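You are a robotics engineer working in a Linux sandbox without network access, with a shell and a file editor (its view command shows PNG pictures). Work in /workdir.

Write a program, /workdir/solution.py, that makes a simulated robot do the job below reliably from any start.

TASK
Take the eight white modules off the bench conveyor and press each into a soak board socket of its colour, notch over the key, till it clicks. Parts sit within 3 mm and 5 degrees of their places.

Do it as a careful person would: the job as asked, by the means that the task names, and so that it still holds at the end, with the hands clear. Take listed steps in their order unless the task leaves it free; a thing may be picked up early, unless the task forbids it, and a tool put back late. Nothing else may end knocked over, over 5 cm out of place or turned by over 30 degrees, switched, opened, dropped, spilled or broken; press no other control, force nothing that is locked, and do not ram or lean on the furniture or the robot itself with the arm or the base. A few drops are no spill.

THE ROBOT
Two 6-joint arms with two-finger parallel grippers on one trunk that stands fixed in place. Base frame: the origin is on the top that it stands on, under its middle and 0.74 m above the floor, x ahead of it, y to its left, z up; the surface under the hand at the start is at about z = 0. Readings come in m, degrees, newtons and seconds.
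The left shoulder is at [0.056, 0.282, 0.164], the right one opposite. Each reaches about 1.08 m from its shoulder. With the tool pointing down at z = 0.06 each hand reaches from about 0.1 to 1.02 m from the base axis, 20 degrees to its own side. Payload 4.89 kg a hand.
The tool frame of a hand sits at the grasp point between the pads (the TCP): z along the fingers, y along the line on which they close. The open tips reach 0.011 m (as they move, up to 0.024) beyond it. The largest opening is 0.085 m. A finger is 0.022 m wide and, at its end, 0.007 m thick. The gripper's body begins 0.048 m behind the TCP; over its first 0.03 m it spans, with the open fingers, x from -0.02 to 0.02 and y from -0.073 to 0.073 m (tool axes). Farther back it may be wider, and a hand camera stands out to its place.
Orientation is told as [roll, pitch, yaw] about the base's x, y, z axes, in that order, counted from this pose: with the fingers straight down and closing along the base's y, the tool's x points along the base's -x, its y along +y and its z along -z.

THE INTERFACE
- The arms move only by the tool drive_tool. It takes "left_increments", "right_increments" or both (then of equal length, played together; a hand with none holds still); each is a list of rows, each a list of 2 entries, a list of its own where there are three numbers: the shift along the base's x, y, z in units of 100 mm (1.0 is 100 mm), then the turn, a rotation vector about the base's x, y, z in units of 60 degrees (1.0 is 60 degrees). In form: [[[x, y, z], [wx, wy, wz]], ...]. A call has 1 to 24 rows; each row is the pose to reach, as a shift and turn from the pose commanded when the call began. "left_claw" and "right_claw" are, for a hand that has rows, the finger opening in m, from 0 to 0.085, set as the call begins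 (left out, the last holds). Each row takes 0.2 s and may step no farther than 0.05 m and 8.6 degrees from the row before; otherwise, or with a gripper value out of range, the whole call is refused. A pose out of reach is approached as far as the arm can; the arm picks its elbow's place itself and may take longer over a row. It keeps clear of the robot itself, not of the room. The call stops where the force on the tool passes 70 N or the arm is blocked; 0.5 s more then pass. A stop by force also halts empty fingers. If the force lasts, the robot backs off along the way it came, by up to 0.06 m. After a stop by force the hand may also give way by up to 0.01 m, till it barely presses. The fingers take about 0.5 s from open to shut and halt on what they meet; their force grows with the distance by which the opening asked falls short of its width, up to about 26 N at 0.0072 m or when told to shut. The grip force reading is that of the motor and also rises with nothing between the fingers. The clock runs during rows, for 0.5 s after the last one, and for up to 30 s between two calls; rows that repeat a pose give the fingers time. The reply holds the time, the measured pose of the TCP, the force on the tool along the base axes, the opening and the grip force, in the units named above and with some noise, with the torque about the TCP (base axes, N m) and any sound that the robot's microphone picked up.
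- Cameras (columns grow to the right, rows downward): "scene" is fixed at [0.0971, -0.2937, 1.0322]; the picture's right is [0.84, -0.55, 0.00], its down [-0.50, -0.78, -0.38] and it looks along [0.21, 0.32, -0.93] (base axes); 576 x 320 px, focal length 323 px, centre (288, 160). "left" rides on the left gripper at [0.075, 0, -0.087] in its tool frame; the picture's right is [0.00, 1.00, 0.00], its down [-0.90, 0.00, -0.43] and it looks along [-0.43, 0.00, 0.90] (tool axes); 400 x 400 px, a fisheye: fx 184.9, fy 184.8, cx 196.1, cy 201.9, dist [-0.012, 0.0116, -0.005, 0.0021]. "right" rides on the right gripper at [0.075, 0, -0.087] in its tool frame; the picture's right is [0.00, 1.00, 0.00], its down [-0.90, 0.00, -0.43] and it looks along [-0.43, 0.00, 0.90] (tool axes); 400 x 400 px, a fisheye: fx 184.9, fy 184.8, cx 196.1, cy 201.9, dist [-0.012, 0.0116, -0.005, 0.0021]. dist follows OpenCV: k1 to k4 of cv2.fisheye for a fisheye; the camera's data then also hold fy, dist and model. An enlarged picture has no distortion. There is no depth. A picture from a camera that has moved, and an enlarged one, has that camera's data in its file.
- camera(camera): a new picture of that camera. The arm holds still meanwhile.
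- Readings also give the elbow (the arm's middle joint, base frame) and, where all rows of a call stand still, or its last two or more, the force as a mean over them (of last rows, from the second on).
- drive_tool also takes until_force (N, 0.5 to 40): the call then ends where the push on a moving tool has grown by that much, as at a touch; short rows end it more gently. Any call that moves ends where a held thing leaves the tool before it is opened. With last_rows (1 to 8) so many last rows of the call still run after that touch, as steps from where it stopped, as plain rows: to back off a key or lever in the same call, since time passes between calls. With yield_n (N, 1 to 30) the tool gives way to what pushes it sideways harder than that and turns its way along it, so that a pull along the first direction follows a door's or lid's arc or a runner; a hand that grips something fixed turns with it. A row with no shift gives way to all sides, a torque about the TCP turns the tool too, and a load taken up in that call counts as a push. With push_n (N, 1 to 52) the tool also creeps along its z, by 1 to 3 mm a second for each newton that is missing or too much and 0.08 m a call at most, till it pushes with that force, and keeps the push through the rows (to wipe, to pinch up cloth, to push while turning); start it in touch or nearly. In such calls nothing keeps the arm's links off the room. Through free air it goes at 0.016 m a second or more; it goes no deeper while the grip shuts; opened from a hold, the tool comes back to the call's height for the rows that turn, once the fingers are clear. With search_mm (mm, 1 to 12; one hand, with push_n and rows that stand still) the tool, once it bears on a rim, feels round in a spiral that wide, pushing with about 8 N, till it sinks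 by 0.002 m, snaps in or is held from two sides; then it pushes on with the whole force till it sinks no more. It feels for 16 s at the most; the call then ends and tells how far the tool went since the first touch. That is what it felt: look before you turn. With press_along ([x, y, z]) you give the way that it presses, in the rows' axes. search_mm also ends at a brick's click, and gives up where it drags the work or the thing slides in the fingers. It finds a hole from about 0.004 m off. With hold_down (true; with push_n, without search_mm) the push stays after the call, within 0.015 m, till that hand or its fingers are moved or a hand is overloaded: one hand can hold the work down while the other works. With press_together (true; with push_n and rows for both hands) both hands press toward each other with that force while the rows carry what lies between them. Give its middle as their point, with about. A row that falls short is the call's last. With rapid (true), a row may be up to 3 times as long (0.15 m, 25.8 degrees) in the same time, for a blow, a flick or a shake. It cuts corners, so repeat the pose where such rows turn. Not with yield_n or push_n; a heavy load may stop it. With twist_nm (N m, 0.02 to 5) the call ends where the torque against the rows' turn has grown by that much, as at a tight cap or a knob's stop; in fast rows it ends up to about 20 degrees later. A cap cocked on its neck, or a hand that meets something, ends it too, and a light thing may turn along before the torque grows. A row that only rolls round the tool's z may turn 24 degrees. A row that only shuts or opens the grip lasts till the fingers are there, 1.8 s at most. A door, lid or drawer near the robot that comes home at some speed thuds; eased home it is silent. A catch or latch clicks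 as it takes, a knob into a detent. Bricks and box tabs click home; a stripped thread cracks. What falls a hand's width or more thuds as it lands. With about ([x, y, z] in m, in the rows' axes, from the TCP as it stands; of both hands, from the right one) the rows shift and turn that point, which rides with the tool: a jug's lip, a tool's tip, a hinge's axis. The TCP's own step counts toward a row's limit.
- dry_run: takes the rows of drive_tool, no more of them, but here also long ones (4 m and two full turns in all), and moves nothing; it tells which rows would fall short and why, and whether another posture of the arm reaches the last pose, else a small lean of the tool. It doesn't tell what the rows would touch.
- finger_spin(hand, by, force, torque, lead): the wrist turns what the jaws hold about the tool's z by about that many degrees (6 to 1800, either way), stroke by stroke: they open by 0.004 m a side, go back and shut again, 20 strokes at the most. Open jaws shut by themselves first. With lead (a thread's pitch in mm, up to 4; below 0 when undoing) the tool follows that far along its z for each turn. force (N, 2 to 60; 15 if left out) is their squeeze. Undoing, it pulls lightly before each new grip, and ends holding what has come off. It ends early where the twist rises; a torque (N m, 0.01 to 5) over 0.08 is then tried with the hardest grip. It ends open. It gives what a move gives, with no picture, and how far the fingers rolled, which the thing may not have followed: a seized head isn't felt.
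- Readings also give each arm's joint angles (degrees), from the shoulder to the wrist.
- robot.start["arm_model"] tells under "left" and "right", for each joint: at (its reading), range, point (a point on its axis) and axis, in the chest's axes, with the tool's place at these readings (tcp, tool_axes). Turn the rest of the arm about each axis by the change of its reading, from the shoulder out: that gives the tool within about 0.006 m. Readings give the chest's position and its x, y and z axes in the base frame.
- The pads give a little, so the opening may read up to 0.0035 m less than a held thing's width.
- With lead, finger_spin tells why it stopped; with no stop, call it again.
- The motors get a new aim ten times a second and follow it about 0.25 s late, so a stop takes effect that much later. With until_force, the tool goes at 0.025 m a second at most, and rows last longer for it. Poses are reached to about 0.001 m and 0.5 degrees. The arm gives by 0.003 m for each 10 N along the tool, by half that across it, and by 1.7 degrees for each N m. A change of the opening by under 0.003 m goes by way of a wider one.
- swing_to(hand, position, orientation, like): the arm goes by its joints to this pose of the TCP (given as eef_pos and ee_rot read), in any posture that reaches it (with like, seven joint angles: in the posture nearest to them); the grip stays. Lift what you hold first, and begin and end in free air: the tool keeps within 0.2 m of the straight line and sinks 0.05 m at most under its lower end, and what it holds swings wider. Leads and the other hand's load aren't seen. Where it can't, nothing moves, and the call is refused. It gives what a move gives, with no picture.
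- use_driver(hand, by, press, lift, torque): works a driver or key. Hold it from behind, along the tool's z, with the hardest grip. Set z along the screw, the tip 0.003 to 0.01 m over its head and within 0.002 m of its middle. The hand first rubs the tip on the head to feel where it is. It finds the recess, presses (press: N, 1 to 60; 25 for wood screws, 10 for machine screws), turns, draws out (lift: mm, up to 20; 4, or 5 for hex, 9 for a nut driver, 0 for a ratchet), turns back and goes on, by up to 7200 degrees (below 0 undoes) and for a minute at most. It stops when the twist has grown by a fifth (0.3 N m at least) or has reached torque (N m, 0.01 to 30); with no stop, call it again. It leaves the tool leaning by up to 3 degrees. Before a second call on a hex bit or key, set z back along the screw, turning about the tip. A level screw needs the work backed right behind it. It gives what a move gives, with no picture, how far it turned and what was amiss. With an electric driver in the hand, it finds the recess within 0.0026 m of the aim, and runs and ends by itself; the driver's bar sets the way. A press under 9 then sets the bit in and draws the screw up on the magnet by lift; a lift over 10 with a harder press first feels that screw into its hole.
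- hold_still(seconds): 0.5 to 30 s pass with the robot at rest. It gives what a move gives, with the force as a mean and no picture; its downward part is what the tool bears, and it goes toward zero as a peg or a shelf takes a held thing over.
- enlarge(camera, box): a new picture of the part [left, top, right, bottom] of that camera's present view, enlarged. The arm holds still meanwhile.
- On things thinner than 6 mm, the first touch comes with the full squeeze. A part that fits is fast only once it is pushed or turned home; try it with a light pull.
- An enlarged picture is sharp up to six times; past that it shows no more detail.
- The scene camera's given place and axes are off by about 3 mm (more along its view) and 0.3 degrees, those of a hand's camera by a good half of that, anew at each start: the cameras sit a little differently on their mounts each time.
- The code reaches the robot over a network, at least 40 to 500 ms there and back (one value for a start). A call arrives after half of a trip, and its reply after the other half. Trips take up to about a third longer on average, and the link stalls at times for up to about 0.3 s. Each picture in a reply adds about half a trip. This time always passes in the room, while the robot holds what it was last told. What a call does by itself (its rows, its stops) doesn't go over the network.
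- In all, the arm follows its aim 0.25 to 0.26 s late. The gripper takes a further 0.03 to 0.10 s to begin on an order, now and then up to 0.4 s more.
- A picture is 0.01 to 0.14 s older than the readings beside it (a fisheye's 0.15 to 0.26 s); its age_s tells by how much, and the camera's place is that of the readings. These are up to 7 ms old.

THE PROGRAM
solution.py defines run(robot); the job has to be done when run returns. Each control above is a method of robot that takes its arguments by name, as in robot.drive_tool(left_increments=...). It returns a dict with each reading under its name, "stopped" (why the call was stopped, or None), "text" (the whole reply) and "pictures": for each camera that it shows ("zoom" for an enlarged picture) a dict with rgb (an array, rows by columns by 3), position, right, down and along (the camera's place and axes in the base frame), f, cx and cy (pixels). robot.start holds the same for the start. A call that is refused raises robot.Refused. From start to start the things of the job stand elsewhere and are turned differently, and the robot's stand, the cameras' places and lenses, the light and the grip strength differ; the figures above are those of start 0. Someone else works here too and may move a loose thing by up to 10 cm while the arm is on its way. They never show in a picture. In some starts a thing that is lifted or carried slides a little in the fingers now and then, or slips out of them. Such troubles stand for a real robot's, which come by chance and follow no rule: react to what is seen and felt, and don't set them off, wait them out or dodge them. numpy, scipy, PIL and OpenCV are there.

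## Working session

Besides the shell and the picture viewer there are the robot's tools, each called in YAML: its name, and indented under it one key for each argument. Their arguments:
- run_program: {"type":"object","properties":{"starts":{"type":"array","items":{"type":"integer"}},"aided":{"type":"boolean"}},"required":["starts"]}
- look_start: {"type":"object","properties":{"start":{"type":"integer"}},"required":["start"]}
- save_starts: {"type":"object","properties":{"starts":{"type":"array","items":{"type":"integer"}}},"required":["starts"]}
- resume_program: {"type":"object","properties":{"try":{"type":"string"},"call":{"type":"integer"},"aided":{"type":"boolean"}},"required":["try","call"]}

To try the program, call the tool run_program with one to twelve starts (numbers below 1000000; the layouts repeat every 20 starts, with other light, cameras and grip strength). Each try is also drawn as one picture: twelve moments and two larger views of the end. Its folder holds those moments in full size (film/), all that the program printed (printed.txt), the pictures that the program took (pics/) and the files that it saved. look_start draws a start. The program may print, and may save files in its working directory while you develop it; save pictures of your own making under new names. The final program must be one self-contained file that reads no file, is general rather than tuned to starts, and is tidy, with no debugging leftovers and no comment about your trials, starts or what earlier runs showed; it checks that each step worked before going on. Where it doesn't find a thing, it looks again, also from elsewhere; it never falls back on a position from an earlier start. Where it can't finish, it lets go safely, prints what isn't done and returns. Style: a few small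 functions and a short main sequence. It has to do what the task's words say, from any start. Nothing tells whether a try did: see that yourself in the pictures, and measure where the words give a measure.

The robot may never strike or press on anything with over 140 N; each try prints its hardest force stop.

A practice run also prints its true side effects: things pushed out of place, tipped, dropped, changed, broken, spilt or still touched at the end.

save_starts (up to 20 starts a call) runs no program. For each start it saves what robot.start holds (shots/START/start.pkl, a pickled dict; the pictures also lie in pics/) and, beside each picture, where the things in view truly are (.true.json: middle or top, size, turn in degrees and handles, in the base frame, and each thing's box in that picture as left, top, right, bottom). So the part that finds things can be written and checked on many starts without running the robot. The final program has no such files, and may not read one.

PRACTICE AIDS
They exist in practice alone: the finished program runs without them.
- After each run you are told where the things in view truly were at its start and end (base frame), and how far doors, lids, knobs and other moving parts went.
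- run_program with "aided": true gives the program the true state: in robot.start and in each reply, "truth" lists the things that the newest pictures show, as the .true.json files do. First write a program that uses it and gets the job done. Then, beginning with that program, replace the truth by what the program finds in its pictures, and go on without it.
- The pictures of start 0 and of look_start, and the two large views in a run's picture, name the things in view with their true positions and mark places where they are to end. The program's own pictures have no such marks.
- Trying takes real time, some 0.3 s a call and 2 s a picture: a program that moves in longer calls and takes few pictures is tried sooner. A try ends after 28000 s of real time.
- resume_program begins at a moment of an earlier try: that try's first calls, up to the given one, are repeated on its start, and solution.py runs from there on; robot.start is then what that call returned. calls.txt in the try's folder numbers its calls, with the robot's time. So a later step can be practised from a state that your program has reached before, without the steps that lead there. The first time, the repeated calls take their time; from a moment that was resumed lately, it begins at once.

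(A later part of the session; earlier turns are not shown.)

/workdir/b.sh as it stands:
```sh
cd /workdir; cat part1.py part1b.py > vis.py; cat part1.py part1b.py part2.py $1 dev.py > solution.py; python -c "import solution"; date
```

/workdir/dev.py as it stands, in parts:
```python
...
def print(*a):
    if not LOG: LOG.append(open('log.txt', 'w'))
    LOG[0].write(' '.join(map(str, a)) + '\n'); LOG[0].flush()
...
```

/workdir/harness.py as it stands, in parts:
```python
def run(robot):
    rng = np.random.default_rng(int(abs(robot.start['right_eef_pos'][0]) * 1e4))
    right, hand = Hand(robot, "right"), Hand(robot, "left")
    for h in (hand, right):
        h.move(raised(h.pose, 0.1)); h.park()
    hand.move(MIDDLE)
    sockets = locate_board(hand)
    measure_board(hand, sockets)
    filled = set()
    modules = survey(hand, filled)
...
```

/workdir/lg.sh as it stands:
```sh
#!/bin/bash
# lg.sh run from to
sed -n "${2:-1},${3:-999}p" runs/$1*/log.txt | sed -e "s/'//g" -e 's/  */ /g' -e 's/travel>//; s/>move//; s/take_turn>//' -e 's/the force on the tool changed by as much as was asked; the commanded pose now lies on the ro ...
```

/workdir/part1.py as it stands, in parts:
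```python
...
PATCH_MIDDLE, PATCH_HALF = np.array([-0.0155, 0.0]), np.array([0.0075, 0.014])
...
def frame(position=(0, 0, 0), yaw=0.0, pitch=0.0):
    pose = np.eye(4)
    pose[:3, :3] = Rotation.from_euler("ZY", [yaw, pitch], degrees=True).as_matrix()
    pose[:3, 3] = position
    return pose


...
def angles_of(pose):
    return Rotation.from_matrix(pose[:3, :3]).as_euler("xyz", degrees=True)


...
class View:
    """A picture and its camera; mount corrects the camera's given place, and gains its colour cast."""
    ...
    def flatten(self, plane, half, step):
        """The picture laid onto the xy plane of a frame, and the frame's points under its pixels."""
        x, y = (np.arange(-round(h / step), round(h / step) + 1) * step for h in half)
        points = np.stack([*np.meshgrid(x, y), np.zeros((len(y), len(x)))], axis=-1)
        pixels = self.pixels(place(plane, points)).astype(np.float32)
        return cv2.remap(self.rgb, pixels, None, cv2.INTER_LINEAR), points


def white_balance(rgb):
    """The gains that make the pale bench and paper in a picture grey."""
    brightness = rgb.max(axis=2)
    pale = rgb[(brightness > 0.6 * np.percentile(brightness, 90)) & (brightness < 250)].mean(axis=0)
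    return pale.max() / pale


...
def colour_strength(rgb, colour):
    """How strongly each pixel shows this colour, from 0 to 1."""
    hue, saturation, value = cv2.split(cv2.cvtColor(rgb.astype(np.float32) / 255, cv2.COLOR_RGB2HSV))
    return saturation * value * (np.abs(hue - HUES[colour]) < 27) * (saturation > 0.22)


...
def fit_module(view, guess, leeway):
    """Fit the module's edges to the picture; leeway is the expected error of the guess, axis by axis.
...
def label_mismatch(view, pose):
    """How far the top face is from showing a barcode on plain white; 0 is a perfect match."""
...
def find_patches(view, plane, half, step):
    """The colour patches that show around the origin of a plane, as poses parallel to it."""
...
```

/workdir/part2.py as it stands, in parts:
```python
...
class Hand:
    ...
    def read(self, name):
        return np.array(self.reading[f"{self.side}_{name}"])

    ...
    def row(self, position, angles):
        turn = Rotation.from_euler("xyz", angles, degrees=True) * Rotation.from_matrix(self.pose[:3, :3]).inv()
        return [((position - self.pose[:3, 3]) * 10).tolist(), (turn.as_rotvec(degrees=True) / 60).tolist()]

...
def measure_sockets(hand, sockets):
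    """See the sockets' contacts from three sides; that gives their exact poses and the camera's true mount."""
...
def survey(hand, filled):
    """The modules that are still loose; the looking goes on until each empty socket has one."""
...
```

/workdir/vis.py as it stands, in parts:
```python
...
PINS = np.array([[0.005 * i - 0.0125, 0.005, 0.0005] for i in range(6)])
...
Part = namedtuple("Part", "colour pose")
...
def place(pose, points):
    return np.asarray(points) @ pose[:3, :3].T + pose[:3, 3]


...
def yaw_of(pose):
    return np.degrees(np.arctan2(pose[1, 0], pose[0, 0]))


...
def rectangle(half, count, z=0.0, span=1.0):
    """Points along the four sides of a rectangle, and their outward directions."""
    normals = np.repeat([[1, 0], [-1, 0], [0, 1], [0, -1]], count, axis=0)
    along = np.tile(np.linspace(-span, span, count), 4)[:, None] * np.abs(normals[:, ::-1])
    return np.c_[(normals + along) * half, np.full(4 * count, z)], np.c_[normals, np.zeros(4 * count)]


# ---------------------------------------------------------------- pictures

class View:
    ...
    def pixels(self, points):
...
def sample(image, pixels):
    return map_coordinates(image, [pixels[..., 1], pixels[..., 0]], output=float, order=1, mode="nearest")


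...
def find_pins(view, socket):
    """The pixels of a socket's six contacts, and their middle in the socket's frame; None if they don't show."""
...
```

```bash
cd /workdir && ./lg.sh 012_start2/../012_start2 1 1 >/dev/null 2>&1; L() { sed -n "${2:-1},${3:-999}p" runs/$1/log.txt | sed -e "s/'//g" -e 's/  */ /g' -e 's/travel>//; s/>move//; s/take_turn>//' -e 's/the force on the tool changed by as much as was asked; the commanded pose now lies on the row.*/UF/' | cut -c1-${4:-250}; }; grep -n "^board" runs/012*/log.txt | cut -c1-200; n=$(grep -n "^job orange 1" runs/012_start2/log.txt | head -1 | cut -d: -f1); L 012_start2 $n $((n+24))
```

```text
runs/012_start1/log.txt:18:board [-0.51  1.3  -1.95  0.76  0.17  1.25] [ 249.67 -411.     26.02] -89.87241962044698
runs/012_start1/log.txt:35:board [-1.34  0.    1.78 -2.94 -0.83  0.04] [ 249.49 -412.25   25.56] -89.96852348131009
runs/012_start10/log.txt:18:board [ 0.08  0.21  0.08 -0.19  0.07  0.01] [ 248.55 -261.17   25.57] -89.86927760790373
runs/012_start10/log.txt:35:board [-0.7  -1.51  1.63  2.55  2.    6.08] [ 249.37 -260.37   24.97] -90.11619325474089
runs/012_start11/log.txt:18:board [-1.06  1.2   0.2  -1.18 -1.02 -0.13] [ 249.27 -411.35   25.31] -90.08765293376942
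runs/012_start11/log.txt:35:board [ 1.27  0.06 -2.34 -2.61 -2.4   5.6 ] [ 248.34 -411.38   25.08] -90.2519279475272
runs/012_start12/log.txt:18:board [ 1.07 -0.23  0.32 -3.65  1.07  0.69] [ 248.49 -411.91   26.22] -89.88815721505031
runs/012_start12/log.txt:34:board [ 0.71 -0.04  0.79  1.45 -2.97  1.85] [ 247.83 -410.43   26.28] -90.00601997972407
runs/012_start13/log.txt:18:board [ 0.71 -1.29 -0.14  3.06 -2.48 -1.76] [ 249.24 -310.51   25.45] -89.91758815743431
runs/012_start13/log.txt:34:board [ 0.37  0.65 -4.43  0.94 -0.13 -2.77] [ 250.03 -311.16   26.12] -89.8761099805612
runs/012_start14/log.txt:19:board [-0.99 -1.1  -0.15  1.18 -2.57 -0.56] [ 249.08 -410.15   26.76] -90.16529826495801
runs/012_start14/log.txt:35:board [ 1.04 -1.39 -2.19  0.06 -1.36  0.35] [ 249.71 -411.62   25.89] -89.91505199648343
runs/012_start2/log.txt:19:board [-0.87 -1.17 -2.57  2.31  5.28  2.04] [ 248.62 -410.53   25.7 ] -90.03058992013578
runs/012_start2/log.txt:36:board [ 0.53 -0.42 -1.24  4.15  0.08 -0.22] [ 248.98 -409.85   24.89] -89.96434934622107
runs/012_start5/log.txt:19:board [-1.39  0.1   1.77  1.    6.71  3.11] [ 249.6  -411.95   26.07] -90.01980285334743
runs/012_start5/log.txt:36:board [-1.31 -0.65  1.66  1.15  4.53  6.78] [ 248.01 -412.26   26.73] -90.16443806656049
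runs/012_start6/log.txt:19:board [-2.31  0.16 -0.61 -3.33  5.54 -0.43] [ 249.21 -410.88   26.63] -89.9211766471323
runs/012_start6/log.txt:36:board [-0.71 -0.18  0.05  0.16 -1.11 -0.22] [ 249.89 -410.43   25.66] -89.96601531900743
runs/012_start7/log.txt:19:board [-1.33  0.02  0.25  0.24 -1.18 -0.11] [ 249.02 -311.62   26.05] -89.99321586976077
runs/012_start7/log.txt:35:board [ 0.98  1.33  0.22 -1.27  0.95  0.12] [ 249.63 -311.45   25.4 ] -89.96022869522089
runs/012_start8/log.txt:19:board [-0.14 -0.2  -2.99  1.11 -2.77 -1.34] [ 249.78 -311.65   26.37] -89.96357891559829
runs/012_start8/log.txt:36:board [ 0.12 -0.89  2.47  1.68 -0.16 -0.65] [ 248.53 -312.54   25.43] -89.9847512156074
runs/012_start9/log.txt:18:board [ 0.67 -0.15  0.25  0.65  2.15  0.57] [ 248.83 -361.21   26.56] -89.98163561134713
runs/012_start9/log.txt:34:board [ 1.54  1.3  -3.14 -0.2  -1.52 -1.05] [ 249.76 -361.3    25.6 ] -89.9768312838633
job orange 1 [ 0. 0. 180.]
209 t=274.1 r rise p=[ 320.9 -188.6 122.6] r=[0.0, 0.0, 90.3] F=[0.3, -0.4, 0.7] w=0.0448
211 t=279.2 r pick {right_claw: np.float64(0.04500000000000001)} p=[289.8 272. 122. ] r=[-0.4, 0.7, -19.2] F=[0.4, 0.2, -0.7] w=0.0448
212 t=280.8 r pick {right_claw: np.float64(0.04500000000000001)} p=[282.2 375.6 121.6] r=[-0.7, 0.9, -44.5] F=[-0.4, 0.4, 0.0] w=0.0448
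213 enlarge do_job>pick>inspect>look_closely
 NOTE pick [280.84 375.36 73.29] [ -0.29 0.21 136.09]
214 t=282.2 r do_job>pick {until_force: 6} p=[280.8 375.2 108.8] err=[ 0.02 -0.15 25.51] r=[0.4, 0.0, -43.9] F=[-0.3, 0.5, -0.7] w=0.0448
215 t=283.8 r do_job>pick {until_force: 6} p=[281.6 375.8 81.9] err=[ 0.82 0.45 -1.39] r=[0.4, 0.0, -43.9] F=[0.5, -0.1, -0.9] w=0.0448
216 t=285.0 r do_job>pick {right_claw: 0} p=[281.8 375.4 82.7] err=[ 1.02 0.05 -0.59] r=[0.1, -0.3, -44.0] F=[-1.0, 0.0, 0.9] w=0.0342
217 t=286.0 r rise p=[281.8 375.8 122.3] err=[ 1.02 0.45 39.01] r=[0.2, -0.3, -43.9] F=[0.6, 0.3, -0.2] w=0.0342
219 t=291.1 r insert p=[ 309.9 -221.3 122.1] err=[ 29.12 -596.65 38.81] r=[0.1, -0.1, 57.7] F=[-1.1, 0.2, -0.1] w=0.0342
220 t=293.1 r insert p=[ 319.5 -410.6 121.8] err=[ 38.72 -785.95 38.51] r=[0.0, 0.2, 90.2] F=[0.4, -0.1, -1.7] w=0.0342
221 enlarge do_job>insert>inspect>look_closely
224 t=297.7 r set_down p=[286.3 60. 122.3] err=[ 5.52 -315.35 39.01] r=[0.3, -0.3, -0.3] F=[-0.3, 0.1, -0.2] w=0.0342
225 t=300.3 r do_job>set_down {until_force: 3} p=[284.7 59.9 82.7] err=[ 3.92 -315.45 -0.59] r=[0.1, -0.2, -0.2] F=[-0.2, -0.8, 0.9] w=0.0342 stopped in row 2 (right hand): UF
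226 t=301.5 r do_job>let_go {right_claw: np.float64(0.04500000000000001)} p=[284.9 59.9 82.6] err=[ 4.12 -315.45 -0.69] r=[0.0, 0.1, 0.2] F=[0.7, -0.2, -1.3] w=0.045
227 t=302.5 r do_job>let_go p=[285. 60.1 118.8] err=[ 4.22 -315.25 35.51] r=[0.1, 0.1, 0.2] F=[-0.8, -0.2, 0.0] w=0.045
MISHAP
228 t=303.5 r rise p=[283.7 60.2 159.5] err=[ 2.92 -315.15 76.21] r=[0.0, 0.1, 0.2] F=[-0.5, 0.4, -0.1] w=0.045
230 t=304.8 r survey {right_claw: 0.085} p=[341.2 60. 164.4] err=[ 60.42 -315.35 81.11] r=[-0.4, -0.1, -0.2] F=[-1.0, 0.3, -0.6] w=0.0847
231 camera survey>look
survey [(orange, [284.0, 61.0, 73.0], -180, 2)]
job orange 1 [ 0. 0. 180.]
235 t=306.5 r pick {right_claw: np.float64(0.04500000000000001)} p=[284.1 61.2 123. ] err=[ 3.32 -314.15 39.71] r=[-0.2, 1.9, -0.2] F=[-0.9, -0.1, 0.7] w=0.045
236 enlarge do_job>pick>inspect>look_closely
```

```bash
cd /workdir && cat > lg.sh <<'EOF'
#!/bin/bash
# lg.sh run [first call] [last call] [width]
awk -v a=${2:-0} -v b=${3:-99999} '{ if ($1 ~ /^[0-9]+$/) n=$1+0; if (n>=a && n<=b) print }' runs/$1/log.txt | sed -e "s/'//g" -e 's/  */ /g' -e 's/travel>//; s/>move//; s/take_turn>//; s/do_job>//; s/np.float64//' -e 's/the force on the tool changed by as much as was asked; the commanded pose now lies on the row.*/UF/' -e 's/; the commanded pose is now the measured one//' -e 's/{push_n: 20, search_mm: 3, press_along: \[0, 0, -1\]}/PRESS/' | cut -c1-${4:-250}
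EOF
./lg.sh 012_start7 1 26; ./lg.sh 012_start7 200 275 | grep -v dry
```

```text
1 t=1.5 r move p=[556.6 -74.3 426.8] r=[0.0, -0.1, 0.0] F=[-0.3, 0.4, 0.7] w=0.0851
2 t=3.9 r park p=[ 478.3 -190.4 561.7] r=[0.0, -0.1, 0.0] F=[0.2, 0.3, 0.1] w=0.0851
3 t=5.6 l move p=[571. 492.9 431. ] r=[0.0, 0.0, 0.0] F=[0.2, 1.0, 0.2] w=0.0852
4 t=9.1 l park p=[479.8 189.8 559.9] r=[0.0, -0.1, 0.0] F=[-0.5, 0.2, 0.4] w=0.0852
5 t=13.3 r move p=[321. -1.1 159.3] r=[0.0, 0.0, 0.0] F=[-0.5, 0.4, -0.1] w=0.0851
7 t=16.4 r find_board {right_claw: 0.085} p=[ 339.1 -240.8 201.5] r=[0.1, 0.0, 0.0] F=[0.8, -0.9, -0.2] w=0.0851
8 camera find_board>look
10 t=19.2 r measure_sockets p=[ 334.1 -198.1 144.3] r=[-0.2, 20.2, 0.1] F=[0.2, 0.0, 0.2] w=0.0851
11 enlarge find_board>measure_sockets>look_closely
12 enlarge find_board>measure_sockets>look_closely
14 t=25.9 r measure_sockets p=[ 284.9 -198.1 144.8] r=[0.2, 0.1, 90.1] F=[0.5, 0.0, 0.0] w=0.0851
15 enlarge find_board>measure_sockets>look_closely
16 enlarge find_board>measure_sockets>look_closely
17 dry right t: row 1 (row 1: joint 6 at its end (1 is at the shoulder); short by 0.001
18 t=31.7 r measure_sockets p=[319.9 0.2 160. ] r=[-0.2, 0.0, 0.1] F=[0.0, 0.4, 1.2] w=0.0851
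19 t=36.2 r measure_sockets p=[ 284. -198.3 146.3] r=[0.0, 0.2, -90.1] F=[0.3, 0.2, 0.6] w=0.0851
20 enlarge find_board>measure_sockets>look_closely
21 enlarge find_board>measure_sockets>look_closely
board [-1.33 0.02 0.25 0.24 -1.18 -0.11] [ 249.02 -311.62 26.05] -89.99321586976077
23 t=42.3 r move p=[320. 0.1 159.7] r=[0.1, -0.4, -0.3] F=[-0.4, 0.6, -0.4] w=0.0851
24 t=46.5 r park p=[ 481. -191.1 560.3] r=[0.2, 0.0, 0.2] F=[0.5, -0.9, -0.1] w=0.0851
25 t=50.8 l move p=[320.7 0.7 158.8] r=[0.0, 0.0, 0.0] F=[0.1, 0.1, 0.0] w=0.0852
201 t=320.9 r survey {right_claw: 0.085} p=[343.4 400.8 165.9] r=[0.0, -0.1, 0.2] F=[-0.3, 0.1, -1.3] w=0.0851
202 camera survey>look
survey [(orange, [215.0, 388.0, 76.0], -29, 2), (blue, [247.0, 465.0, 76.0], -160, 2)]
job orange 4 [ 0. 0. 180.]
207 t=328.2 r pick {right_claw: (0.04500000000000001)} p=[247. 391.5 134.9] r=[0.8, 0.8, 110.4] F=[-0.2, -0.1, -0.5] w=0.0451
208 t=330.8 r pick {right_claw: (0.04500000000000001)} p=[214.7 388.9 124.8] r=[1.4, 0.8, 150.7] F=[0.7, 0.2, 0.2] w=0.0451
209 enlarge pick>inspect>look_closely
 NOTE pick [218.09 387.58 78.33] [ 0.2 0.15 -29.51]
210 t=332.8 r pick {until_force: 6} p=[218.4 388. 112.9] err=[ 0.3 0.46 24.57] r=[0.4, 0.0, 150.6] F=[-0.3, 0.1, -0.3] w=0.0451
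211 t=334.6 r pick {until_force: 6} p=[217.2 389.3 88.8] err=[-0.9 1.76 0.47] r=[-0.6, -0.3, 150.6] F=[0.0, -0.8, -0.7] w=0.0451
212 t=335.7 r pick>settle p=[218.3 388.2 89.2] err=[0.2 0.66 0.87] r=[-0.6, -0.3, 150.6] F=[0.1, -0.8, 0.2] w=0.0451
213 t=337.2 r pick {right_claw: 0} p=[218. 387.4 89.1] err=[-0.1 -0.14 0.77] r=[-0.7, -0.3, 150.6] F=[-0.3, 1.0, 2.0] w=0.0339
214 t=338.4 r rise p=[218.8 386.6 124.6] err=[ 0.7 -0.94 36.27] r=[-0.7, -0.3, 150.6] F=[-0.1, 0.4, 0.6] w=0.0
216 t=339.8 r insert p=[218.8 386.7 124.4] err=[ 0.7 -0.84 36.07] r=[-0.6, -0.3, 150.6] F=[-0.1, 0.1, -0.5] w=0.0 stopped in row 1 (right hand): the held thing left the tool
217 t=341.2 r let_go {right_claw: (0.04500000000000001)} p=[218.8 386.7 124.4] err=[ 0.7 -0.84 36.07] r=[-0.7, -0.3, 150.6] F=[-0.4, 0.4, -0.8] w=0.0453
218 t=342.5 r let_go p=[220.1 386. 159.6] err=[ 2. -1.54 71.27] r=[-0.6, -0.3, 150.6] F=[-0.5, 0.1, -0.2] w=0.0453
MISHAP
220 t=348.1 r survey {right_claw: 0.085} p=[307.7 221.6 164. ] err=[ 89.6 -165.94 75.67] r=[0.0, -0.1, 40.3] F=[0.4, -0.5, 0.8] w=0.0852
221 t=350.6 r survey {right_claw: 0.085} p=[340.3 161.3 165.2] err=[ 122.2 -226.24 76.87] r=[-0.4, 0.3, -0.3] F=[0.4, 0.0, -0.4] w=0.0852
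222 camera survey>look
224 t=354.2 r survey {right_claw: 0.085} p=[339.2 400.3 164.6] err=[121.1 12.76 76.27] r=[0.0, -0.3, 0.1] F=[-0.5, 0.3, 0.9] w=0.0852
225 camera survey>look
survey [(orange, [221.0, 395.0, 76.0], -33, 1), (blue, [247.0, 465.0, 76.0], -160, 2)]
job orange 4 [ 0. 0. 180.]
230 t=361.6 r pick {right_claw: (0.04500000000000001)} p=[250.1 395.4 134.5] err=[32. 7.86 46.17] r=[0.6, -0.3, 111.8] F=[-0.1, -0.8, 0.1] w=0.0454
231 t=363.8 r pick {right_claw: (0.04500000000000001)} p=[222. 395.6 123.7] err=[ 3.9 8.06 35.37] r=[0.7, -0.3, 147.2] F=[-0.1, 0.1, -0.5] w=0.0454
232 enlarge pick>inspect>look_closely
 NOTE pick [223.75 394.46 78.31] [ -1.55 2.94 -32.42]
233 t=365.7 r pick {until_force: 6} p=[226.1 393.5 114.1] err=[ 1.77 -0.91 25.81] r=[1.2, -3.3, 147.5] F=[-0.5, -0.6, 0.4] w=0.0454
234 t=367.6 r pick {until_force: 6} p=[223.2 394.1 87.6] err=[-1.13 -0.31 -0.69] r=[1.7, -3.1, 147.5] F=[0.5, -0.1, -0.2] w=0.0454
235 t=369.1 r pick {right_claw: 0} p=[223.2 394.1 88. ] err=[-1.13 -0.31 -0.29] r=[2.0, -2.6, 147.9] F=[-0.2, -0.2, 0.7] w=0.0341
236 t=370.3 r rise p=[223.4 394.1 123.3] err=[-0.93 -0.31 35.01] r=[2.0, -2.6, 147.9] F=[0.8, 0.0, -0.1] w=0.0341
238 t=375.6 r insert p=[ 249.6 -161.2 126. ] err=[ 25.27 -555.61 37.71] r=[0.0, 0.1, 89.8] F=[-0.3, -0.9, -0.4] w=0.0341
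239 enlarge insert>inspect>look_closely
 NOTE grip [-0.2 0.09 9.88] [ 0.25 0.16 -179.67]
240 t=379.1 r insert>press {until_force: 8} p=[ 247.9 -161.5 74.2] err=[-1.05 0.16 12.27] r=[0.0, -0.1, 90.1] F=[0.1, 0.3, 0.5] w=0.0341
241 t=380.2 r insert>press>settle p=[ 249.3 -161.9 73.8] err=[ 0.35 -0.24 11.87] r=[0.0, -0.1, 90.1] F=[-0.2, -0.1, 0.0] w=0.0341
242 t=383.8 r insert>press PRESS p=[ 249.3 -163.2 64.4] err=[ 0.35 -1.54 2.47] r=[0.5, 0.2, 90.3] F=[-0.8, -0.9, 1.9] w=0.0341 the right tool went since the first touch: [0.0002, 0.0, -0.0064] heard: snap stopped in row 4 (right hand): it sank and be
243 t=385.2 r insert>let_go {right_claw: (0.04541599825334035)} p=[ 249.3 -163.2 64.3] err=[ 0.35 -1.54 2.37] r=[0.5, 0.2, 90.3] F=[0.5, 0.1, -0.3] w=0.0458
244 t=386.4 r insert>let_go p=[ 249.8 -163.2 99.1] err=[ 0.85 -1.54 37.17] r=[0.4, 0.2, 90.3] F=[-0.5, -0.9, -0.4] w=0.0458
245 enlarge insert>inspect>look_closely
 NOTE seated [1.52 0.4 3.4 ] [-0.19 -0.45 0. ]
246 t=388.2 r let_go {right_claw: (0.04541599825334035)} p=[ 249.7 -163.2 98.8] r=[0.5, 0.2, 90.3] F=[0.4, -0.6, -0.3] w=0.0458
247 t=389.5 r let_go p=[ 250. -163.4 133.9] r=[0.5, 0.2, 90.3] F=[0.4, -0.4, 0.3] w=0.0458
MISHAP
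248 t=390.6 r rise p=[ 249.7 -163.7 159.7] r=[0.4, 0.2, 90.3] F=[0.2, -0.4, 0.3] w=0.0458
250 t=395.4 r survey {right_claw: 0.085} p=[340.1 162.2 165.2] r=[-0.1, -0.1, 0.3] F=[0.1, 0.7, 0.1] w=0.0854
251 camera survey>look
253 t=398.9 r survey {right_claw: 0.085} p=[340.2 400.8 165.3] r=[0.1, 0.3, -0.2] F=[-0.2, 0.1, -1.0] w=0.0854
254 camera survey>look
256 t=401.7 r survey {right_claw: 0.085} p=[307. 280.2 164.9] r=[0.3, -0.2, -0.2] F=[1.1, -0.2, -0.1] w=0.0854
257 camera survey>look
259 t=405.0 r survey {right_claw: 0.085} p=[303.6 60.8 165.9] r=[0.0, 0.1, 0.4] F=[0.8, -0.2, -0.7] w=0.0854
260 camera survey>look
262 t=407.6 r survey {right_claw: 0.085} p=[376.9 -18.6 164.7] r=[0.0, 0.2, -0.1] F=[1.2, 0.5, -1.1] w=0.0854
263 camera survey>look
survey [(blue, [247.0, 465.0, 76.0], -160, 2), (orange, [245.0, -171.0, 44.0], -91, 5)]
```

```bash
cd /workdir && cat pk.py; cat > pk.py <<'EOF'
import sys, glob, pickle, numpy as np, cv2
# pk.py cols size run:call ...
cols, size = int(sys.argv[1]), int(sys.argv[2]); ims = []
for a in sys.argv[3:]:
    run, calls = a.split(':')
    for n in calls.split(','):
        f = glob.glob(f'runs/{run}/{int(n):03d}_*.pkl')[0]
        r = pickle.load(open(f, 'rb')); p = list(r['pictures'].values())[0]
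        im = np.zeros((size, size, 3), np.uint8); h, w = p['rgb'].shape[:2]; s = size / max(h, w)
        t = cv2.resize(p['rgb'], (int(w * s), int(h * s)), interpolation=cv2.INTER_AREA); im[:t.shape[0], :t.shape[1]] = t
        cv2.putText(im, f'{run[4:]}:{n}', (4, 14), 0, 0.5, (255, 0, 0), 1); ims.append(im)
while len(ims) % cols: ims.append(ims[0] * 0)
cv2.imwrite('v/a.png', np.vstack([np.hstack(ims[i:i + cols]) for i in range(0, len(ims), cols)])[..., ::-1])
EOF
./lg.sh 012_start13 53 60; ./lg.sh 012_start9 50 60 | grep -v dry; ls runs/012_start13/*inspect* | head -3;  python pk.py 3 420 012_start2:221,213 012_start7:245,209 012_start13:56,48
```

```text
import pickle,sys,glob
from PIL import Image
def pic(run,n):
    f=glob.glob(f'runs/{run}*/{int(n):03d}_*.pkl')[0]
    return list(pickle.load(open(f,'rb'))['pictures'].values())[0]
if __name__=='__main__':
    run,cols,sc=sys.argv[1],int(sys.argv[2]),float(sys.argv[3])
    ims=[Image.fromarray(pic(run,n)['rgb']) for n in sys.argv[4:]]
    ims=[i.resize((int(i.width*sc),int(i.height*sc)),Image.BICUBIC) for i in ims]
    w=max(i.width for i in ims);h=max(i.height for i in ims)
    M=Image.new('RGB',(w*cols,h*((len(ims)+cols-1)//cols)))
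    for k,i in enumerate(ims): M.paste(i,((k%cols)*w,(k//cols)*h))
    M.save('v/a.png')
55 t=81.7 l pick {left_claw: (0.045)} p=[332.6 59.5 123.8] r=[0.1, -2.8, 37.3] F=[-0.3, 1.0, 0.1] w=0.0452
56 enlarge pick>inspect>look_closely
 NOTE pick [334.79 61.59 75.76] [-1.58 -2.08 38.01]
57 t=83.0 l pick {until_force: 6} p=[333.2 62. 109.9] err=[-1.14 0.41 24.15] r=[-1.5, -1.8, 37.6] F=[-0.4, 0.0, -0.1] w=0.0452
58 t=84.8 l pick {until_force: 6} p=[334.2 61.1 88.5] err=[-0.14 -0.49 2.75] r=[-2.0, -2.0, 38.1] F=[0.4, -0.1, 0.3] w=0.0452 stopped in row 1 (left hand): UF
59 t=85.8 l let_go {left_claw: (0.045)} p=[334.3 61.1 88.5] err=[-0.04 -0.49 2.75] r=[-1.9, -2.0, 38.1] F=[-0.3, -0.1, 0.0] w=0.0452
60 t=86.7 l let_go p=[332.6 62.3 123.4] err=[-1.74 0.71 37.65] r=[-2.0, -2.0, 38.1] F=[-0.2, 0.5, 0.5] w=0.0452
MISHAP
50 t=78.3 l survey {left_claw: 0.085} p=[340.6 349.6 165.1] r=[0.1, -0.1, -0.2] F=[0.0, -0.3, 0.3] w=0.0853
51 camera survey>look
survey [(green, [292.0, 126.0, 73.0], -180, 2), (orange, [269.0, 394.0, 73.0], 21, 3), (purple, [253.0, 299.0, 73.0], -120, 2), (blue, [242.0, 191.0, 72.0], 80, 1), (blue, [350.0, 380.0, 72.0], -128, 3), (orange, [331.0, 284.0, 74.0], -89, 1), (purpl
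job purple 3 [ 0. 0. 180.]
55 t=82.2 l pick {left_claw: (0.04500000000000001)} p=[295.8 30.7 122.5] r=[-1.6, 2.0, 51.2] F=[-0.2, -0.8, 0.0] w=0.0454
56 enlarge pick>inspect>look_closely
57 t=83.4 l let_go {left_claw: (0.04500000000000001)} p=[295.8 31. 122.8] r=[-1.6, 2.0, 51.2] F=[-0.2, 1.3, 0.1] w=0.0454
58 t=84.3 l let_go p=[296.4 32.4 157.9] r=[-1.7, 2.1, 51.2] F=[0.2, 0.5, 1.1] w=0.0454
MISHAP
60 t=87.3 l survey {left_claw: 0.085} p=[340.1 108.9 165.1] r=[0.1, -0.2, 0.1] F=[-0.9, 0.5, -0.5] w=0.0853
runs/012_start13/056_inspect.pkl
runs/012_start13/073_inspect.pkl
runs/012_start13/090_inspect.pkl
```

View /workdir/v/a.png

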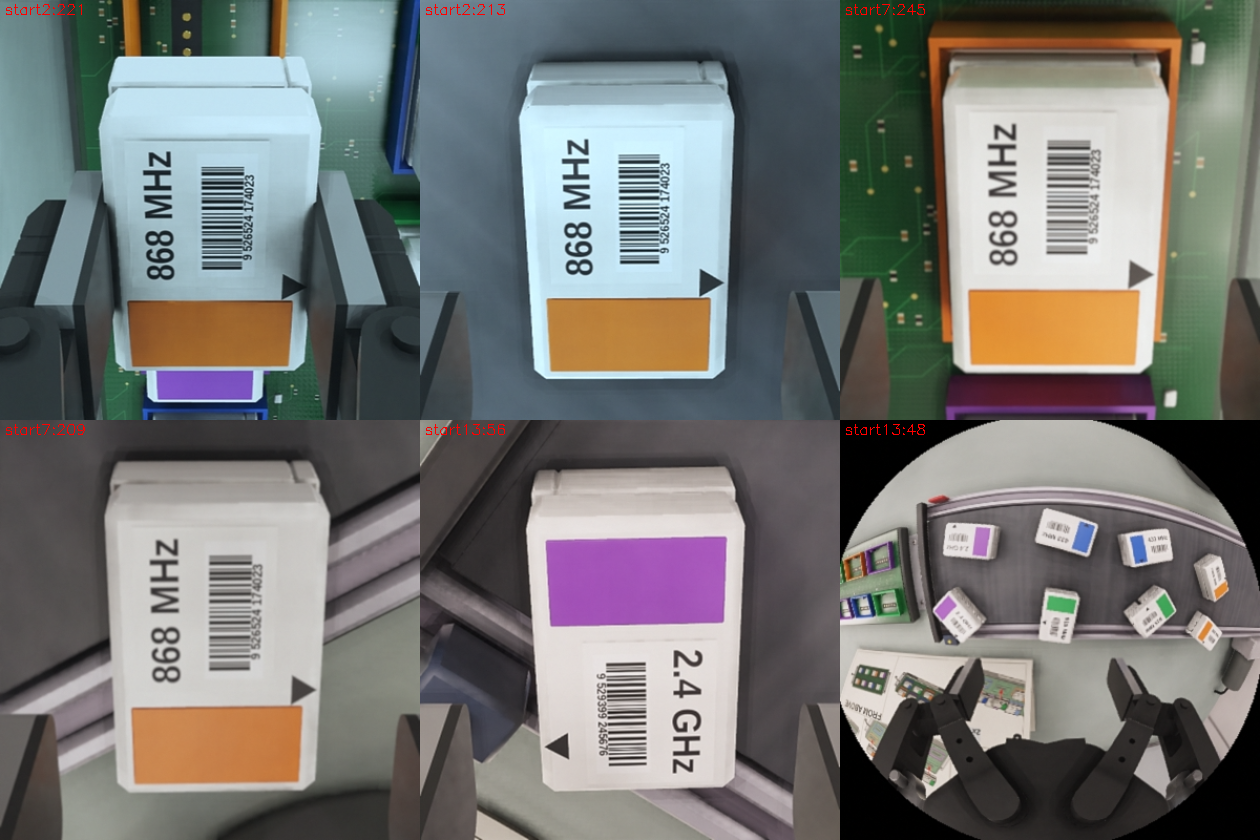

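```bash
cd /workdir && cat > off.py <<'EOF'
import pickle, glob, re, numpy as np
exec(open('part1.py').read() + open('part1b.py').read() + open('part2.py').read())
np.set_printoptions(precision=2, suppress=True, linewidth=200)
def reply(run, n): return pickle.load(open(glob.glob(f'runs/{run}/{int(n):03d}_*.pkl')[0], 'rb'))
def pic(run, n): return list(reply(run, n)['pictures'].values())[0]
def hand_pose(r, side):
    p = frame(r[side + '_eef_pos']); p[:3, :3] = Rotation.from_euler('xyz', r[side + '_ee_rot'], degrees=True).as_matrix(); return p
def mounts(run):
    ls = [l for l in open(f'runs/{run}/log.txt') if l.startswith('board')]
    return {s: np.array(l.split('[')[1].split(']')[0].split(), float) / 1000 for s, l in zip(('right', 'left'), ls)}
EOF
cat > t10.py <<'EOF'
from off import *
run='012_start2'; r=reply(run,221); p=pic(run,221)
print(r.keys())
g=white_balance(pic(run,8)['rgb']); print(g)
v=View(p,mounts(run)['right'],g)
H=frame([.3195,-.4106,.1218],90.2)
m=H@np.linalg.inv(frame([0,0,0.01],180))
for colour,patch in find_patches(v,m,(0.05,0.04),0.0004):
    print(colour,patch[:3,3]*1000)
    for turn in (0,180):
        guess = patch @ frame(yaw=turn) @ frame([-PATCH_MIDDLE[0], 0, 0])
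        pose,b,o=fit_module(v,guess,np.array([.01,.01,.01,.3,.3,.2]))
        print(turn,pose[:3,3]*1000,angles_of(pose),b,o,label_mismatch(v,pose))
flat,_=v.flatten(m,(0.05,0.04),0.0004)
s=colour_strength(flat,'orange'); print(np.percentile(s[s>0],[5,50,95]))
cv2.imwrite('v/a.png',cv2.resize(np.hstack([flat[...,::-1],np.dstack([(s>0.2)*255]*3).astype(np.uint8)]),None,fx=2,fy=2))
EOF
python t10.py
```

```text
dict_keys(['stopped', 'text', '3.84 times; it has an f, cx and cy of its own', 'pictures'])
[1.26 1.04 1.  ]
orange [ 319.64 -393.73  111.08]
0 [ 319.64 -379.36  112.05] [ 0.25  0.92 90.31] 1.0 0.25 0.4468115059686568
180 [ 319.76 -409.98  112.02] [ -0.21  -0.41 -89.84] 1.0 0.7083333333333334 0.39079884091317696
purple [ 320.81 -314.55   47.14]
0 [ 320.87 -302.63   47.12] [ 0.18 11.9  90.08] 1.0 0.2708333333333333 0.5491399641044901
180 [ 321.03 -334.67   54.89] [ -0.51 -11.13 -89.56] 1.0 0.5416666666666666 0.8231116316555698
[0.09 0.56 0.63]
```

```bash
cd /workdir && cat >> t10.py <<'EOF'
pose=frame([.31976,-.40998,.11202],-89.84)
white=v.rgb.min(axis=2)
blank = rectangle([0.0135, 0.0115], 8)[0] + [0.008, 0.001, 0]
barcode = rectangle([0.008, 0.002], 25)[0] + [0.009, -0.002, 0]
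a,b=(sample(white, v.pixels(place(pose, q))) for q in (blank, barcode))
print(a.round(), b.mean(), np.percentile(white[::4,::4],99))
flat,_=v.flatten(pose,(0.026,0.017),0.0001)
cv2.imwrite('v/a.png',flat[...,::-1])
EOF
python t10.py | tail -3
```

```text
180 [ 321.03 -334.67   54.89] [ -0.51 -11.13 -89.56] 1.0 0.5416666666666666 0.8231116316555698
[0.09 0.56 0.63]
[216. 220. 221. 218. 219. 216. 213. 213. 178. 186. 190. 194. 190. 184. 172. 149. 149. 166. 172. 180. 197. 205. 211. 213. 178. 166. 148. 166. 188. 201. 210. 216.] 73.67621167244369 242.0
```

View /workdir/v/a.png

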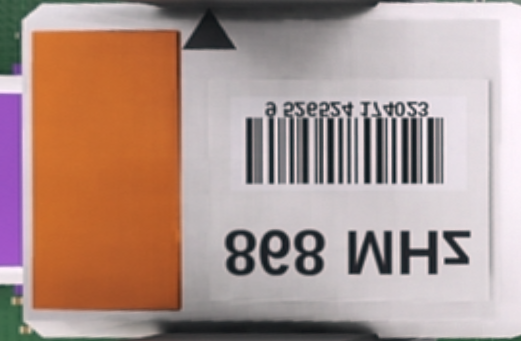

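```bash
cd /workdir && cat > t11.py <<'EOF'
from off import *
import sys
B={0:-.25,1:-.3,2:-.3,3:-.15,4:-.2,5:-.3,6:-.3,7:-.2,8:-.2,9:-.25,10:-.15,11:-.3,12:-.3,13:-.2,14:-.3}
def sightings_of(run,side):
    s=int(run.split('start')[1])%20
    files=sorted(glob.glob(f'runs/{run}/*measure_sockets.pkl'))
    files=files[:6] if side=='right' else files[6:12]
    sockets=[Part('x',frame([x,B[s]+y,0.0255],-90)) for y in (-.111,-.037,.037,.111) for x in (.249,.321)]
    out=[]
    for k,f in enumerate(files):
        p=pickle.load(open(f,'rb'))['pictures']['zoom']; v=View(p)
        for i in (range(4),range(4,8))[k%2]:
            if pins:=find_pins(v,sockets[i].pose): out.append((p,i,pins[0]))
    return sockets,out
def fit(sockets,sightings,w,focal,zl=0.002):
    def poses(x):
        return [frame(s.pose[:3, 3] + [*x[9 + 2 * i:11 + 2 * i], x[6]], yaw_of(s.pose) + np.degrees(x[7])) for i, s in enumerate(sockets)]
    def seen(x):
        b=poses(x)
        return np.ravel([View({**p,'f':p['f']*(1+x[8])}, x[:6]).pixels(place(b[i], PINS)) - px for p, i, px in sightings])
    leeway = np.r_[[0.002] * 3, [0.004] * 3, zl, 0.1, focal, [0.02] * 16]
    r=least_squares(lambda x:np.r_[seen(x),w*x/leeway],np.zeros(len(leeway)),loss='soft_l1',f_scale=.5,x_scale=leeway,max_nfev=40)
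    x=r.x; return x, np.sqrt(np.mean(seen(x)**2)), r.nfev
if __name__=='__main__':
  allS={}
  for run in sorted(glob.glob('runs/01[12]_*')):
    run=run[5:]
    log=open(f'runs/{run}/log.txt').read()
    for side in ('right','left'):
        errs=[float(l.split('err=[')[1].split(']')[0].split()[2]) for l in log.split('\n') if 'search_mm' in l and f' {side[0]} ' in l[:18]]
        sockets,S=sightings_of(run,side); allS[run,side]=(sockets,S,errs)
        x,rms,n=fit(sockets,S,0.5,1e-6); x2,rms2,n2=fit(sockets,S,0.5,0.02)
        print(run,side[0],len(S),'bias',np.round(np.median(errs),1) if errs else None,'online',mounts(run)[side][:3]*1000,'off',x[:3]*1000,'z',round(x[6]*1000,1),round(rms,2),n,'| f',x2[:3]*1000,round(x2[6]*1000,1),round(x2[8]*100,2),round(rms2,2))
  pickle.dump(allS,open('allS.pkl','wb'))
EOF
time python t11.py
```

```text
011_start0 r 24 bias -1.8 online [ 0.41 -0.22 -0.16] off [ 0.28 -0.12 -3.22] z 1.1 0.21 18 | f [ 0.27 -0.24 -3.45] 1.1 0.16 0.2
011_start0 l 24 bias -0.0 online [-1.07  0.44  0.11] off [-1.77  0.49 -0.43] z 0.5 0.09 16 | f [-1.76  0.47 -0.46] 0.5 0.02 0.09
011_start3 r 24 bias -0.6 online [-2.1  -0.75 -0.03] off [-1.55 -0.46  0.02] z 0.4 0.25 17 | f [-1.53  0.23  1.07] 0.7 -0.91 0.19
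011_start3 l 24 bias -0.5 online [ 1.12 -0.27  0.02] off [ 1.5   0.1  -0.76] z 0.0 0.43 17 | f [ 1.59  0.45 -0.19] 0.2 -0.43 0.42
011_start4 r 24 bias 0.7 online [ 1.69  0.19 -1.23] off [ 1.69  0.19 -1.24] z -0.0 1.05 23 | f [ 1.78 -0.9  -4.44] -0.3 1.7 1.01
011_start4 l 24 bias 0.3 online [ 1.5   1.33 -1.17] off [ 1.5   1.33 -1.18] z 0.3 0.62 22 | f [1.81 2.59 1.2 ] 0.8 -1.6 0.49
012_start1 r 24 bias None online [-0.51  1.3  -1.95] off [-0.51  1.3  -1.94] z 0.5 0.19 17 | f [-0.51  1.28 -1.99] 0.5 0.03 0.19
012_start1 l 24 bias 1.1 online [-1.34  0.    1.78] off [-1.35 -0.24  2.68] z -0.1 0.15 19 | f [-1.36 -0.12  2.89] -0.0 -0.16 0.14
012_start10 r 24 bias 1.3 online [0.08 0.21 0.08] off [0.06 0.39 0.71] z 0.9 0.2 15 | f [0.05 0.28 0.54] 0.8 0.14 0.2
012_start10 l 24 bias 0.1 online [-0.7  -1.51  1.63] off [-0.69 -1.51  1.64] z -0.5 0.22 22 | f [-0.69 -1.62  1.44] -0.6 0.16 0.22
012_start11 r 24 bias None online [-1.06  1.2   0.2 ] off [-0.9   1.5   0.96] z -0.1 0.21 23 | f [-0.91  1.62  1.19] -0.1 -0.16 0.21
012_start11 l 24 bias 0.1 online [ 1.27  0.06 -2.34] off [ 1.27  0.06 -2.34] z -0.4 0.24 17 | f [ 1.28  0.46 -1.54] -0.2 -0.56 0.22
012_start12 r 24 bias 0.9 online [ 1.07 -0.23  0.32] off [ 1.11 -0.22  0.34] z 0.7 0.17 16 | f [ 1.12 -0.45 -0.01] 0.6 0.28 0.16
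012_start12 l 24 bias -0.2 online [ 0.71 -0.04  0.79] off [ 0.71 -0.04  0.79] z 0.8 0.12 19 | f [0.71 0.06 0.97] 0.8 -0.14 0.11
012_start13 r 24 bias -0.0 online [ 0.71 -1.29 -0.14] off [ 0.71 -1.29 -0.14] z -0.0 0.26 21 | f [ 0.71 -1.36 -0.25] -0.1 0.09 0.26
012_start13 l 24 bias -0.1 online [ 0.37  0.65 -4.43] off [ 0.37  0.66 -4.44] z 0.6 0.28 13 | f [ 0.35  0.43 -4.82] 0.5 0.31 0.27
012_start14 r 24 bias -1.7 online [-0.99 -1.1  -0.15] off [ 0.48 -0.67 -2.22] z 2.3 0.72 25 | f [ 0.48 -0.66 -2.21] 2.3 -0.0 0.72
012_start14 l 24 bias -0.8 online [ 1.04 -1.39 -2.19] off [ 1.04 -1.38 -2.19] z 0.4 0.37 22 | f [ 0.82 -2.42 -4.23] 0.0 1.37 0.27
012_start2 r 24 bias -1.0 online [-0.87 -1.17 -2.57] off [-0.76 -1.   -3.75] z 0.4 0.31 20 | f [-0.77 -1.33 -4.39] 0.2 0.45 0.3
012_start2 l 24 bias 0.1 online [ 0.53 -0.42 -1.24] off [ 0.53 -0.42 -1.25] z -0.6 0.36 16 | f [ 0.58 -0.   -0.21] -0.4 -0.66 0.33
012_start5 r 24 bias None online [-1.39  0.1   1.77] off [-1.39  0.1   1.77] z 0.6 0.4 14 | f [-1.4   0.06  1.68] 0.5 0.07 0.4
012_start5 l 24 bias -0.0 online [-1.31 -0.65  1.66] off [-1.31 -0.65  1.66] z 1.2 0.87 22 | f [-1.44 -1.05  1.03] 1.1 0.44 0.85
012_start6 r 24 bias None online [-2.31  0.16 -0.61] off [-2.31  0.16 -0.61] z 1.1 0.41 19 | f [-2.1  -0.97 -2.51] 0.7 1.42 0.32
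012_start6 l 24 bias -0.1 online [-0.71 -0.18  0.05] off [ 0.17 -0.27  0.4 ] z 0.1 0.48 17 | f [0.15 0.58 1.86] 0.6 -1.18 0.42
012_start7 r 24 bias 2.5 online [-1.33  0.02  0.25] off [-1.46  0.1   2.89] z 0.4 0.3 19 | f [-1.47  0.34  3.45] 0.5 -0.35 0.3
012_start7 l 24 bias 0.5 online [0.98 1.33 0.22] off [ 0.64  2.28 -0.36] z 0.5 0.18 22 | f [ 0.63  2.21 -0.47] 0.5 0.09 0.18
012_start8 r 24 bias -0.4 online [-0.14 -0.2  -2.99] off [-0.13 -0.19 -2.99] z 0.9 0.14 21 | f [-0.14 -0.28 -3.15] 0.8 0.12 0.13
012_start8 l 24 bias 0.1 online [ 0.12 -0.89  2.47] off [ 0.12 -0.89  2.48] z -0.1 0.2 14 | f [ 0.11 -0.95  2.35] -0.1 0.09 0.2
012_start9 r 24 bias 0.8 online [ 0.67 -0.15  0.25] off [ 0.45 -0.17  0.48] z 1.0 0.4 15 | f [ 0.18 -1.19 -1.3 ] 0.5 1.31 0.3
012_start9 l 24 bias 0.0 online [ 1.54  1.3  -3.14] off [ 1.52  1.5  -3.87] z 0.4 0.63 22 | f [ 1.47  0.8  -4.72] 0.0 0.77 0.61
real	0m18.836s
user	0m18.311s
sys	0m0.465s
```

```bash
cd /workdir && ./lg.sh 012_start7 300 450 220 | grep -v "dry\|survey\(>\| {\| p\)" | tail -62 | head -48; cat > t12.py <<'EOF'
from off import *
ims=[]
for run,n,b in (('012_start13',48,-.2),('011_start3',48,-.15),('012_start10',48,-.15)):
  f=sorted(glob.glob(f'runs/{run}/*survey.pkl'))[0]
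  v=View(list(pickle.load(open(f,'rb'))['pictures'].values())[0],mounts(run)['left'])
  fl,_=v.flatten(frame([.285,b+.25,0.066]),(0.13,0.06),0.00025)
  fl=(255*(fl/255.)**0.6).astype(np.uint8)
  for x in range(-12,13,2): cv2.line(fl,(520+x*40,0),(520+x*40,12),(255,0,0)); cv2.putText(fl,str(x*10),(520+x*40,25),0,.4,(255,0,0))
  for y in range(-4,6,2): cv2.line(fl,(0,240+y*40),(12,240+y*40),(255,0,0)); cv2.putText(fl,str(250+y*10),(14,240+y*40),0,.4,(255,0,0))
  ims.append(fl[:400])
cv2.imwrite('v/a.png',np.vstack(ims)[...,::-1])
EOF
python t12.py
```

```text
312 enlarge pick>inspect>look_closely
 NOTE pick [286.63 162.68 76.03] [ -0.17 -0.24 -89.95]
313 t=459.4 r pick {until_force: 6} p=[285.3 162.1 109.7] err=[-1.36 -0.62 23.67] r=[-0.2, -0.1, -89.7] F=[-0.1, 0.0, 0.2] w=0.0448
314 t=460.5 r pick>settle p=[286.9 163.4 111.5] err=[ 0.24 0.68 25.47] r=[-0.1, -0.1, -89.7] F=[0.4, -0.5, 0.8] w=0.0448
315 t=462.4 r pick {until_force: 6} p=[286.9 162.6 87. ] err=[ 0.24 -0.12 0.97] r=[-0.2, -0.1, -90.2] F=[-0.5, 0.7, 0.1] w=0.0448
316 t=464.0 r pick {right_claw: 0} p=[286.7 162.7 87.2] err=[ 0.04 -0.02 1.17] r=[-0.1, -0.1, -90.2] F=[-0.3, 0.5, 2.5] w=0.0341
317 t=465.3 r rise p=[286.2 162.3 120.5] err=[-0.46 -0.42 34.47] r=[-0.2, -0.1, -90.1] F=[-0.2, -0.4, 1.0] w=0.0341
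319 t=469.0 r insert p=[ 322.7 -162.9 123.6] err=[ 36.04 -325.62 37.57] r=[-0.2, -0.1, -90.1] F=[0.8, 0.5, 0.3] w=0.0341
320 enlarge insert>inspect>look_closely
 NOTE grip [ 0.06 -0.57 10.87] [0.11 0.07 0.09]
321 t=472.3 r insert>press {until_force: 8} p=[ 322.1 -160.2 74.9] err=[ 0.92 1.7 11.98] r=[0.2, -0.2, -89.6] F=[0.0, 0.0, 0.4] w=0.0341
322 t=473.3 r insert>press>settle p=[ 321.7 -162.3 74.8] err=[ 0.52 -0.4 11.88] r=[0.2, -0.2, -89.6] F=[-0.2, -0.6, -0.6] w=0.0341
323 t=474.4 r insert>press>settle p=[ 321.7 -162.2 74.8] err=[ 0.52 -0.3 11.88] r=[0.2, -0.2, -89.6] F=[0.5, 0.0, 0.3] w=0.0341
324 t=478.4 r insert>press PRESS p=[ 321. -161.7 65.3] err=[-0.18 0.2 2.38] r=[-0.1, 0.0, -89.6] F=[-0.8, 0.2, 1.1] w=0.0341 the right tool went since the first touch: [0.0002, -0.0001, -0.0058] heard: snap stopped in ro
325 t=479.9 r insert>let_go {right_claw: (0.04513674454070063)} p=[ 321. -161.7 65.3] err=[-0.18 0.2 2.38] r=[-0.1, 0.0, -89.6] F=[0.0, 0.3, 0.1] w=0.0447
326 t=481.2 r insert>let_go p=[ 321.7 -161.6 99.5] err=[ 0.52 0.3 36.58] r=[-0.1, 0.0, -89.6] F=[0.4, -0.1, -0.5] w=0.0447
327 enlarge insert>inspect>look_closely
 NOTE seated [-0.76 -0.24 2.97] [-0.24 0.27 0.31]
328 t=483.0 r let_go {right_claw: (0.04513674454070063)} p=[ 321.7 -161.5 99.4] r=[-0.1, 0.0, -89.6] F=[0.7, -0.8, 0.4] w=0.0447
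329 t=484.3 r let_go p=[ 321.3 -160.7 135.4] r=[-0.1, 0.0, -89.6] F=[-0.3, 0.2, -0.4] w=0.0447
MISHAP
330 t=485.3 r rise p=[ 320.6 -161.4 159.9] r=[-0.1, 0.0, -89.6] F=[0.1, 0.2, -0.6] w=0.0447
survey [(blue, [321.0, -170.0, 45.0], -89, 6), (orange, [244.0, -172.0, 42.0], -90, 7)]
347 t=504.8 r move p=[319.7 -3.2 158.9] r=[0.1, -0.1, -0.3] F=[-0.9, 0.2, -0.6] w=0.0851
348 t=509.1 r park p=[ 480. -188.4 561. ] r=[0.0, 0.1, 0.3] F=[0.6, 1.5, 0.4] w=0.0851
349 t=513.3 l move p=[319.7 -0.1 160.4] r=[0.2, 0.0, 0.0] F=[-0.2, -0.8, 0.4] w=0.0454
survey [(blue, [322.0, -170.0, 44.0], -89, 5), (orange, [246.0, -172.0, 40.0], -90, 6)]
366 t=530.3 l move p=[321.2 0.2 158.7] r=[-0.2, -0.2, 0.1] F=[-0.2, 0.3, -0.8] w=0.0851
367 t=534.6 l park p=[480.3 189.6 560.3] r=[0.1, 0.1, 0.1] F=[-0.6, -0.1, 0.2] w=0.0851
368 t=538.8 r move p=[319.4 0.4 159.9] r=[0.0, 0.2, -0.2] F=[1.1, -0.5, 1.0] w=0.0851
survey [(blue, [321.0, -169.0, 47.0], -89, 5), (orange, [245.0, -170.0, 45.0], -91, 6)]
job blue 5 [0. 0. 0.]
387 t=559.9 r pick {right_claw: (0.045)} p=[ 323.6 -166. 121.1] r=[-2.9, -4.7, -89.5] F=[-0.4, -0.6, 0.5] w=0.0448
388 t=561.8 r pick {until_force: 6} p=[ 322.4 -166.7 93.9] r=[-2.5, -4.5, -89.5] F=[-0.7, -0.7, -0.5] w=0.0448
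389 enlarge pick>inspect>look_closely
 NOTE pick [ 321.65 -161.36 54.73] [ -0.11 0.01 -89.72]
390 t=563.7 r pick {until_force: 6} p=[ 321.3 -160.2 89.9] err=[-0.37 1.16 25.17] r=[0.0, -0.3, -89.6] F=[-0.1, 0.2, 0.5] w=0.0448
391 t=565.5 r pick {until_force: 6} p=[ 321.6 -162. 64.8] err=[-0.07 -0.64 0.07] r=[0.0, 0.2, -89.6] F=[-0.7, -0.6, -0.4] w=0.0448
392 t=567.5 r pick {right_claw: 0} p=[ 321.3 -162.2 65. ] err=[-0.37 -0.84 0.27] r=[-0.3, 0.0, -89.6] F=[-0.2, -4.2, 1.4] w=0.0338
393 t=569.0 r rise p=[ 322.7 -161.2 121.7] err=[ 1.03 0.16 56.97] r=[-0.3, 0.2, -89.6] F=[-0.3, 0.0, -1.8] w=0.0338 heard: pop
395 t=570.4 r insert p=[ 321.5 -161. 122.4] err=[-0.17 0.36 57.67] r=[0.3, 0.0, -90.1] F=[0.5, 0.1, -1.2] w=0.0338
396 enlarge insert>inspect>look_closely
 NOTE grip [ 0.51 -0.68 10.39] [-0.15 0.45 0.09]
397 t=573.6 r insert>press {until_force: 8} p=[ 320.8 -163.2 76.3] err=[-0.28 -0.85 13.86] r=[-0.3, 0.6, -90.1] F=[0.3, -0.9, -0.3] w=0.0338
398 t=574.8 r insert>press>settle p=[ 321.3 -161.8 74.4] err=[ 0.22 0.55 11.96] r=[-0.3, 0.6, -90.1] F=[-0.2, -0.6, 0.0] w=0.0338
399 t=578.7 r insert>press PRESS p=[ 321.3 -162.2 64.9] err=[0.22 0.15 2.46] r=[-0.6, 0.3, -90.1] F=[0.7, -0.1, 1.1] w=0.0338 the right tool went since the first touch: [0.0002, 0.0002, -0.0062] heard: snap stopped in ro
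400 t=580.1 r insert>let_go {right_claw: (0.045151647432802686)} p=[ 321.2 -162.2 64.9] err=[0.12 0.15 2.46] r=[-0.6, 0.3, -90.1] F=[-0.6, 0.0, -0.4] w=0.0447
401 t=581.4 r insert>let_go p=[ 321.1 -161.8 99. ] err=[ 0.02 0.55 36.56] r=[-0.5, 0.3, -90.1] F=[-0.2, 1.2, -0.4] w=0.0447
```

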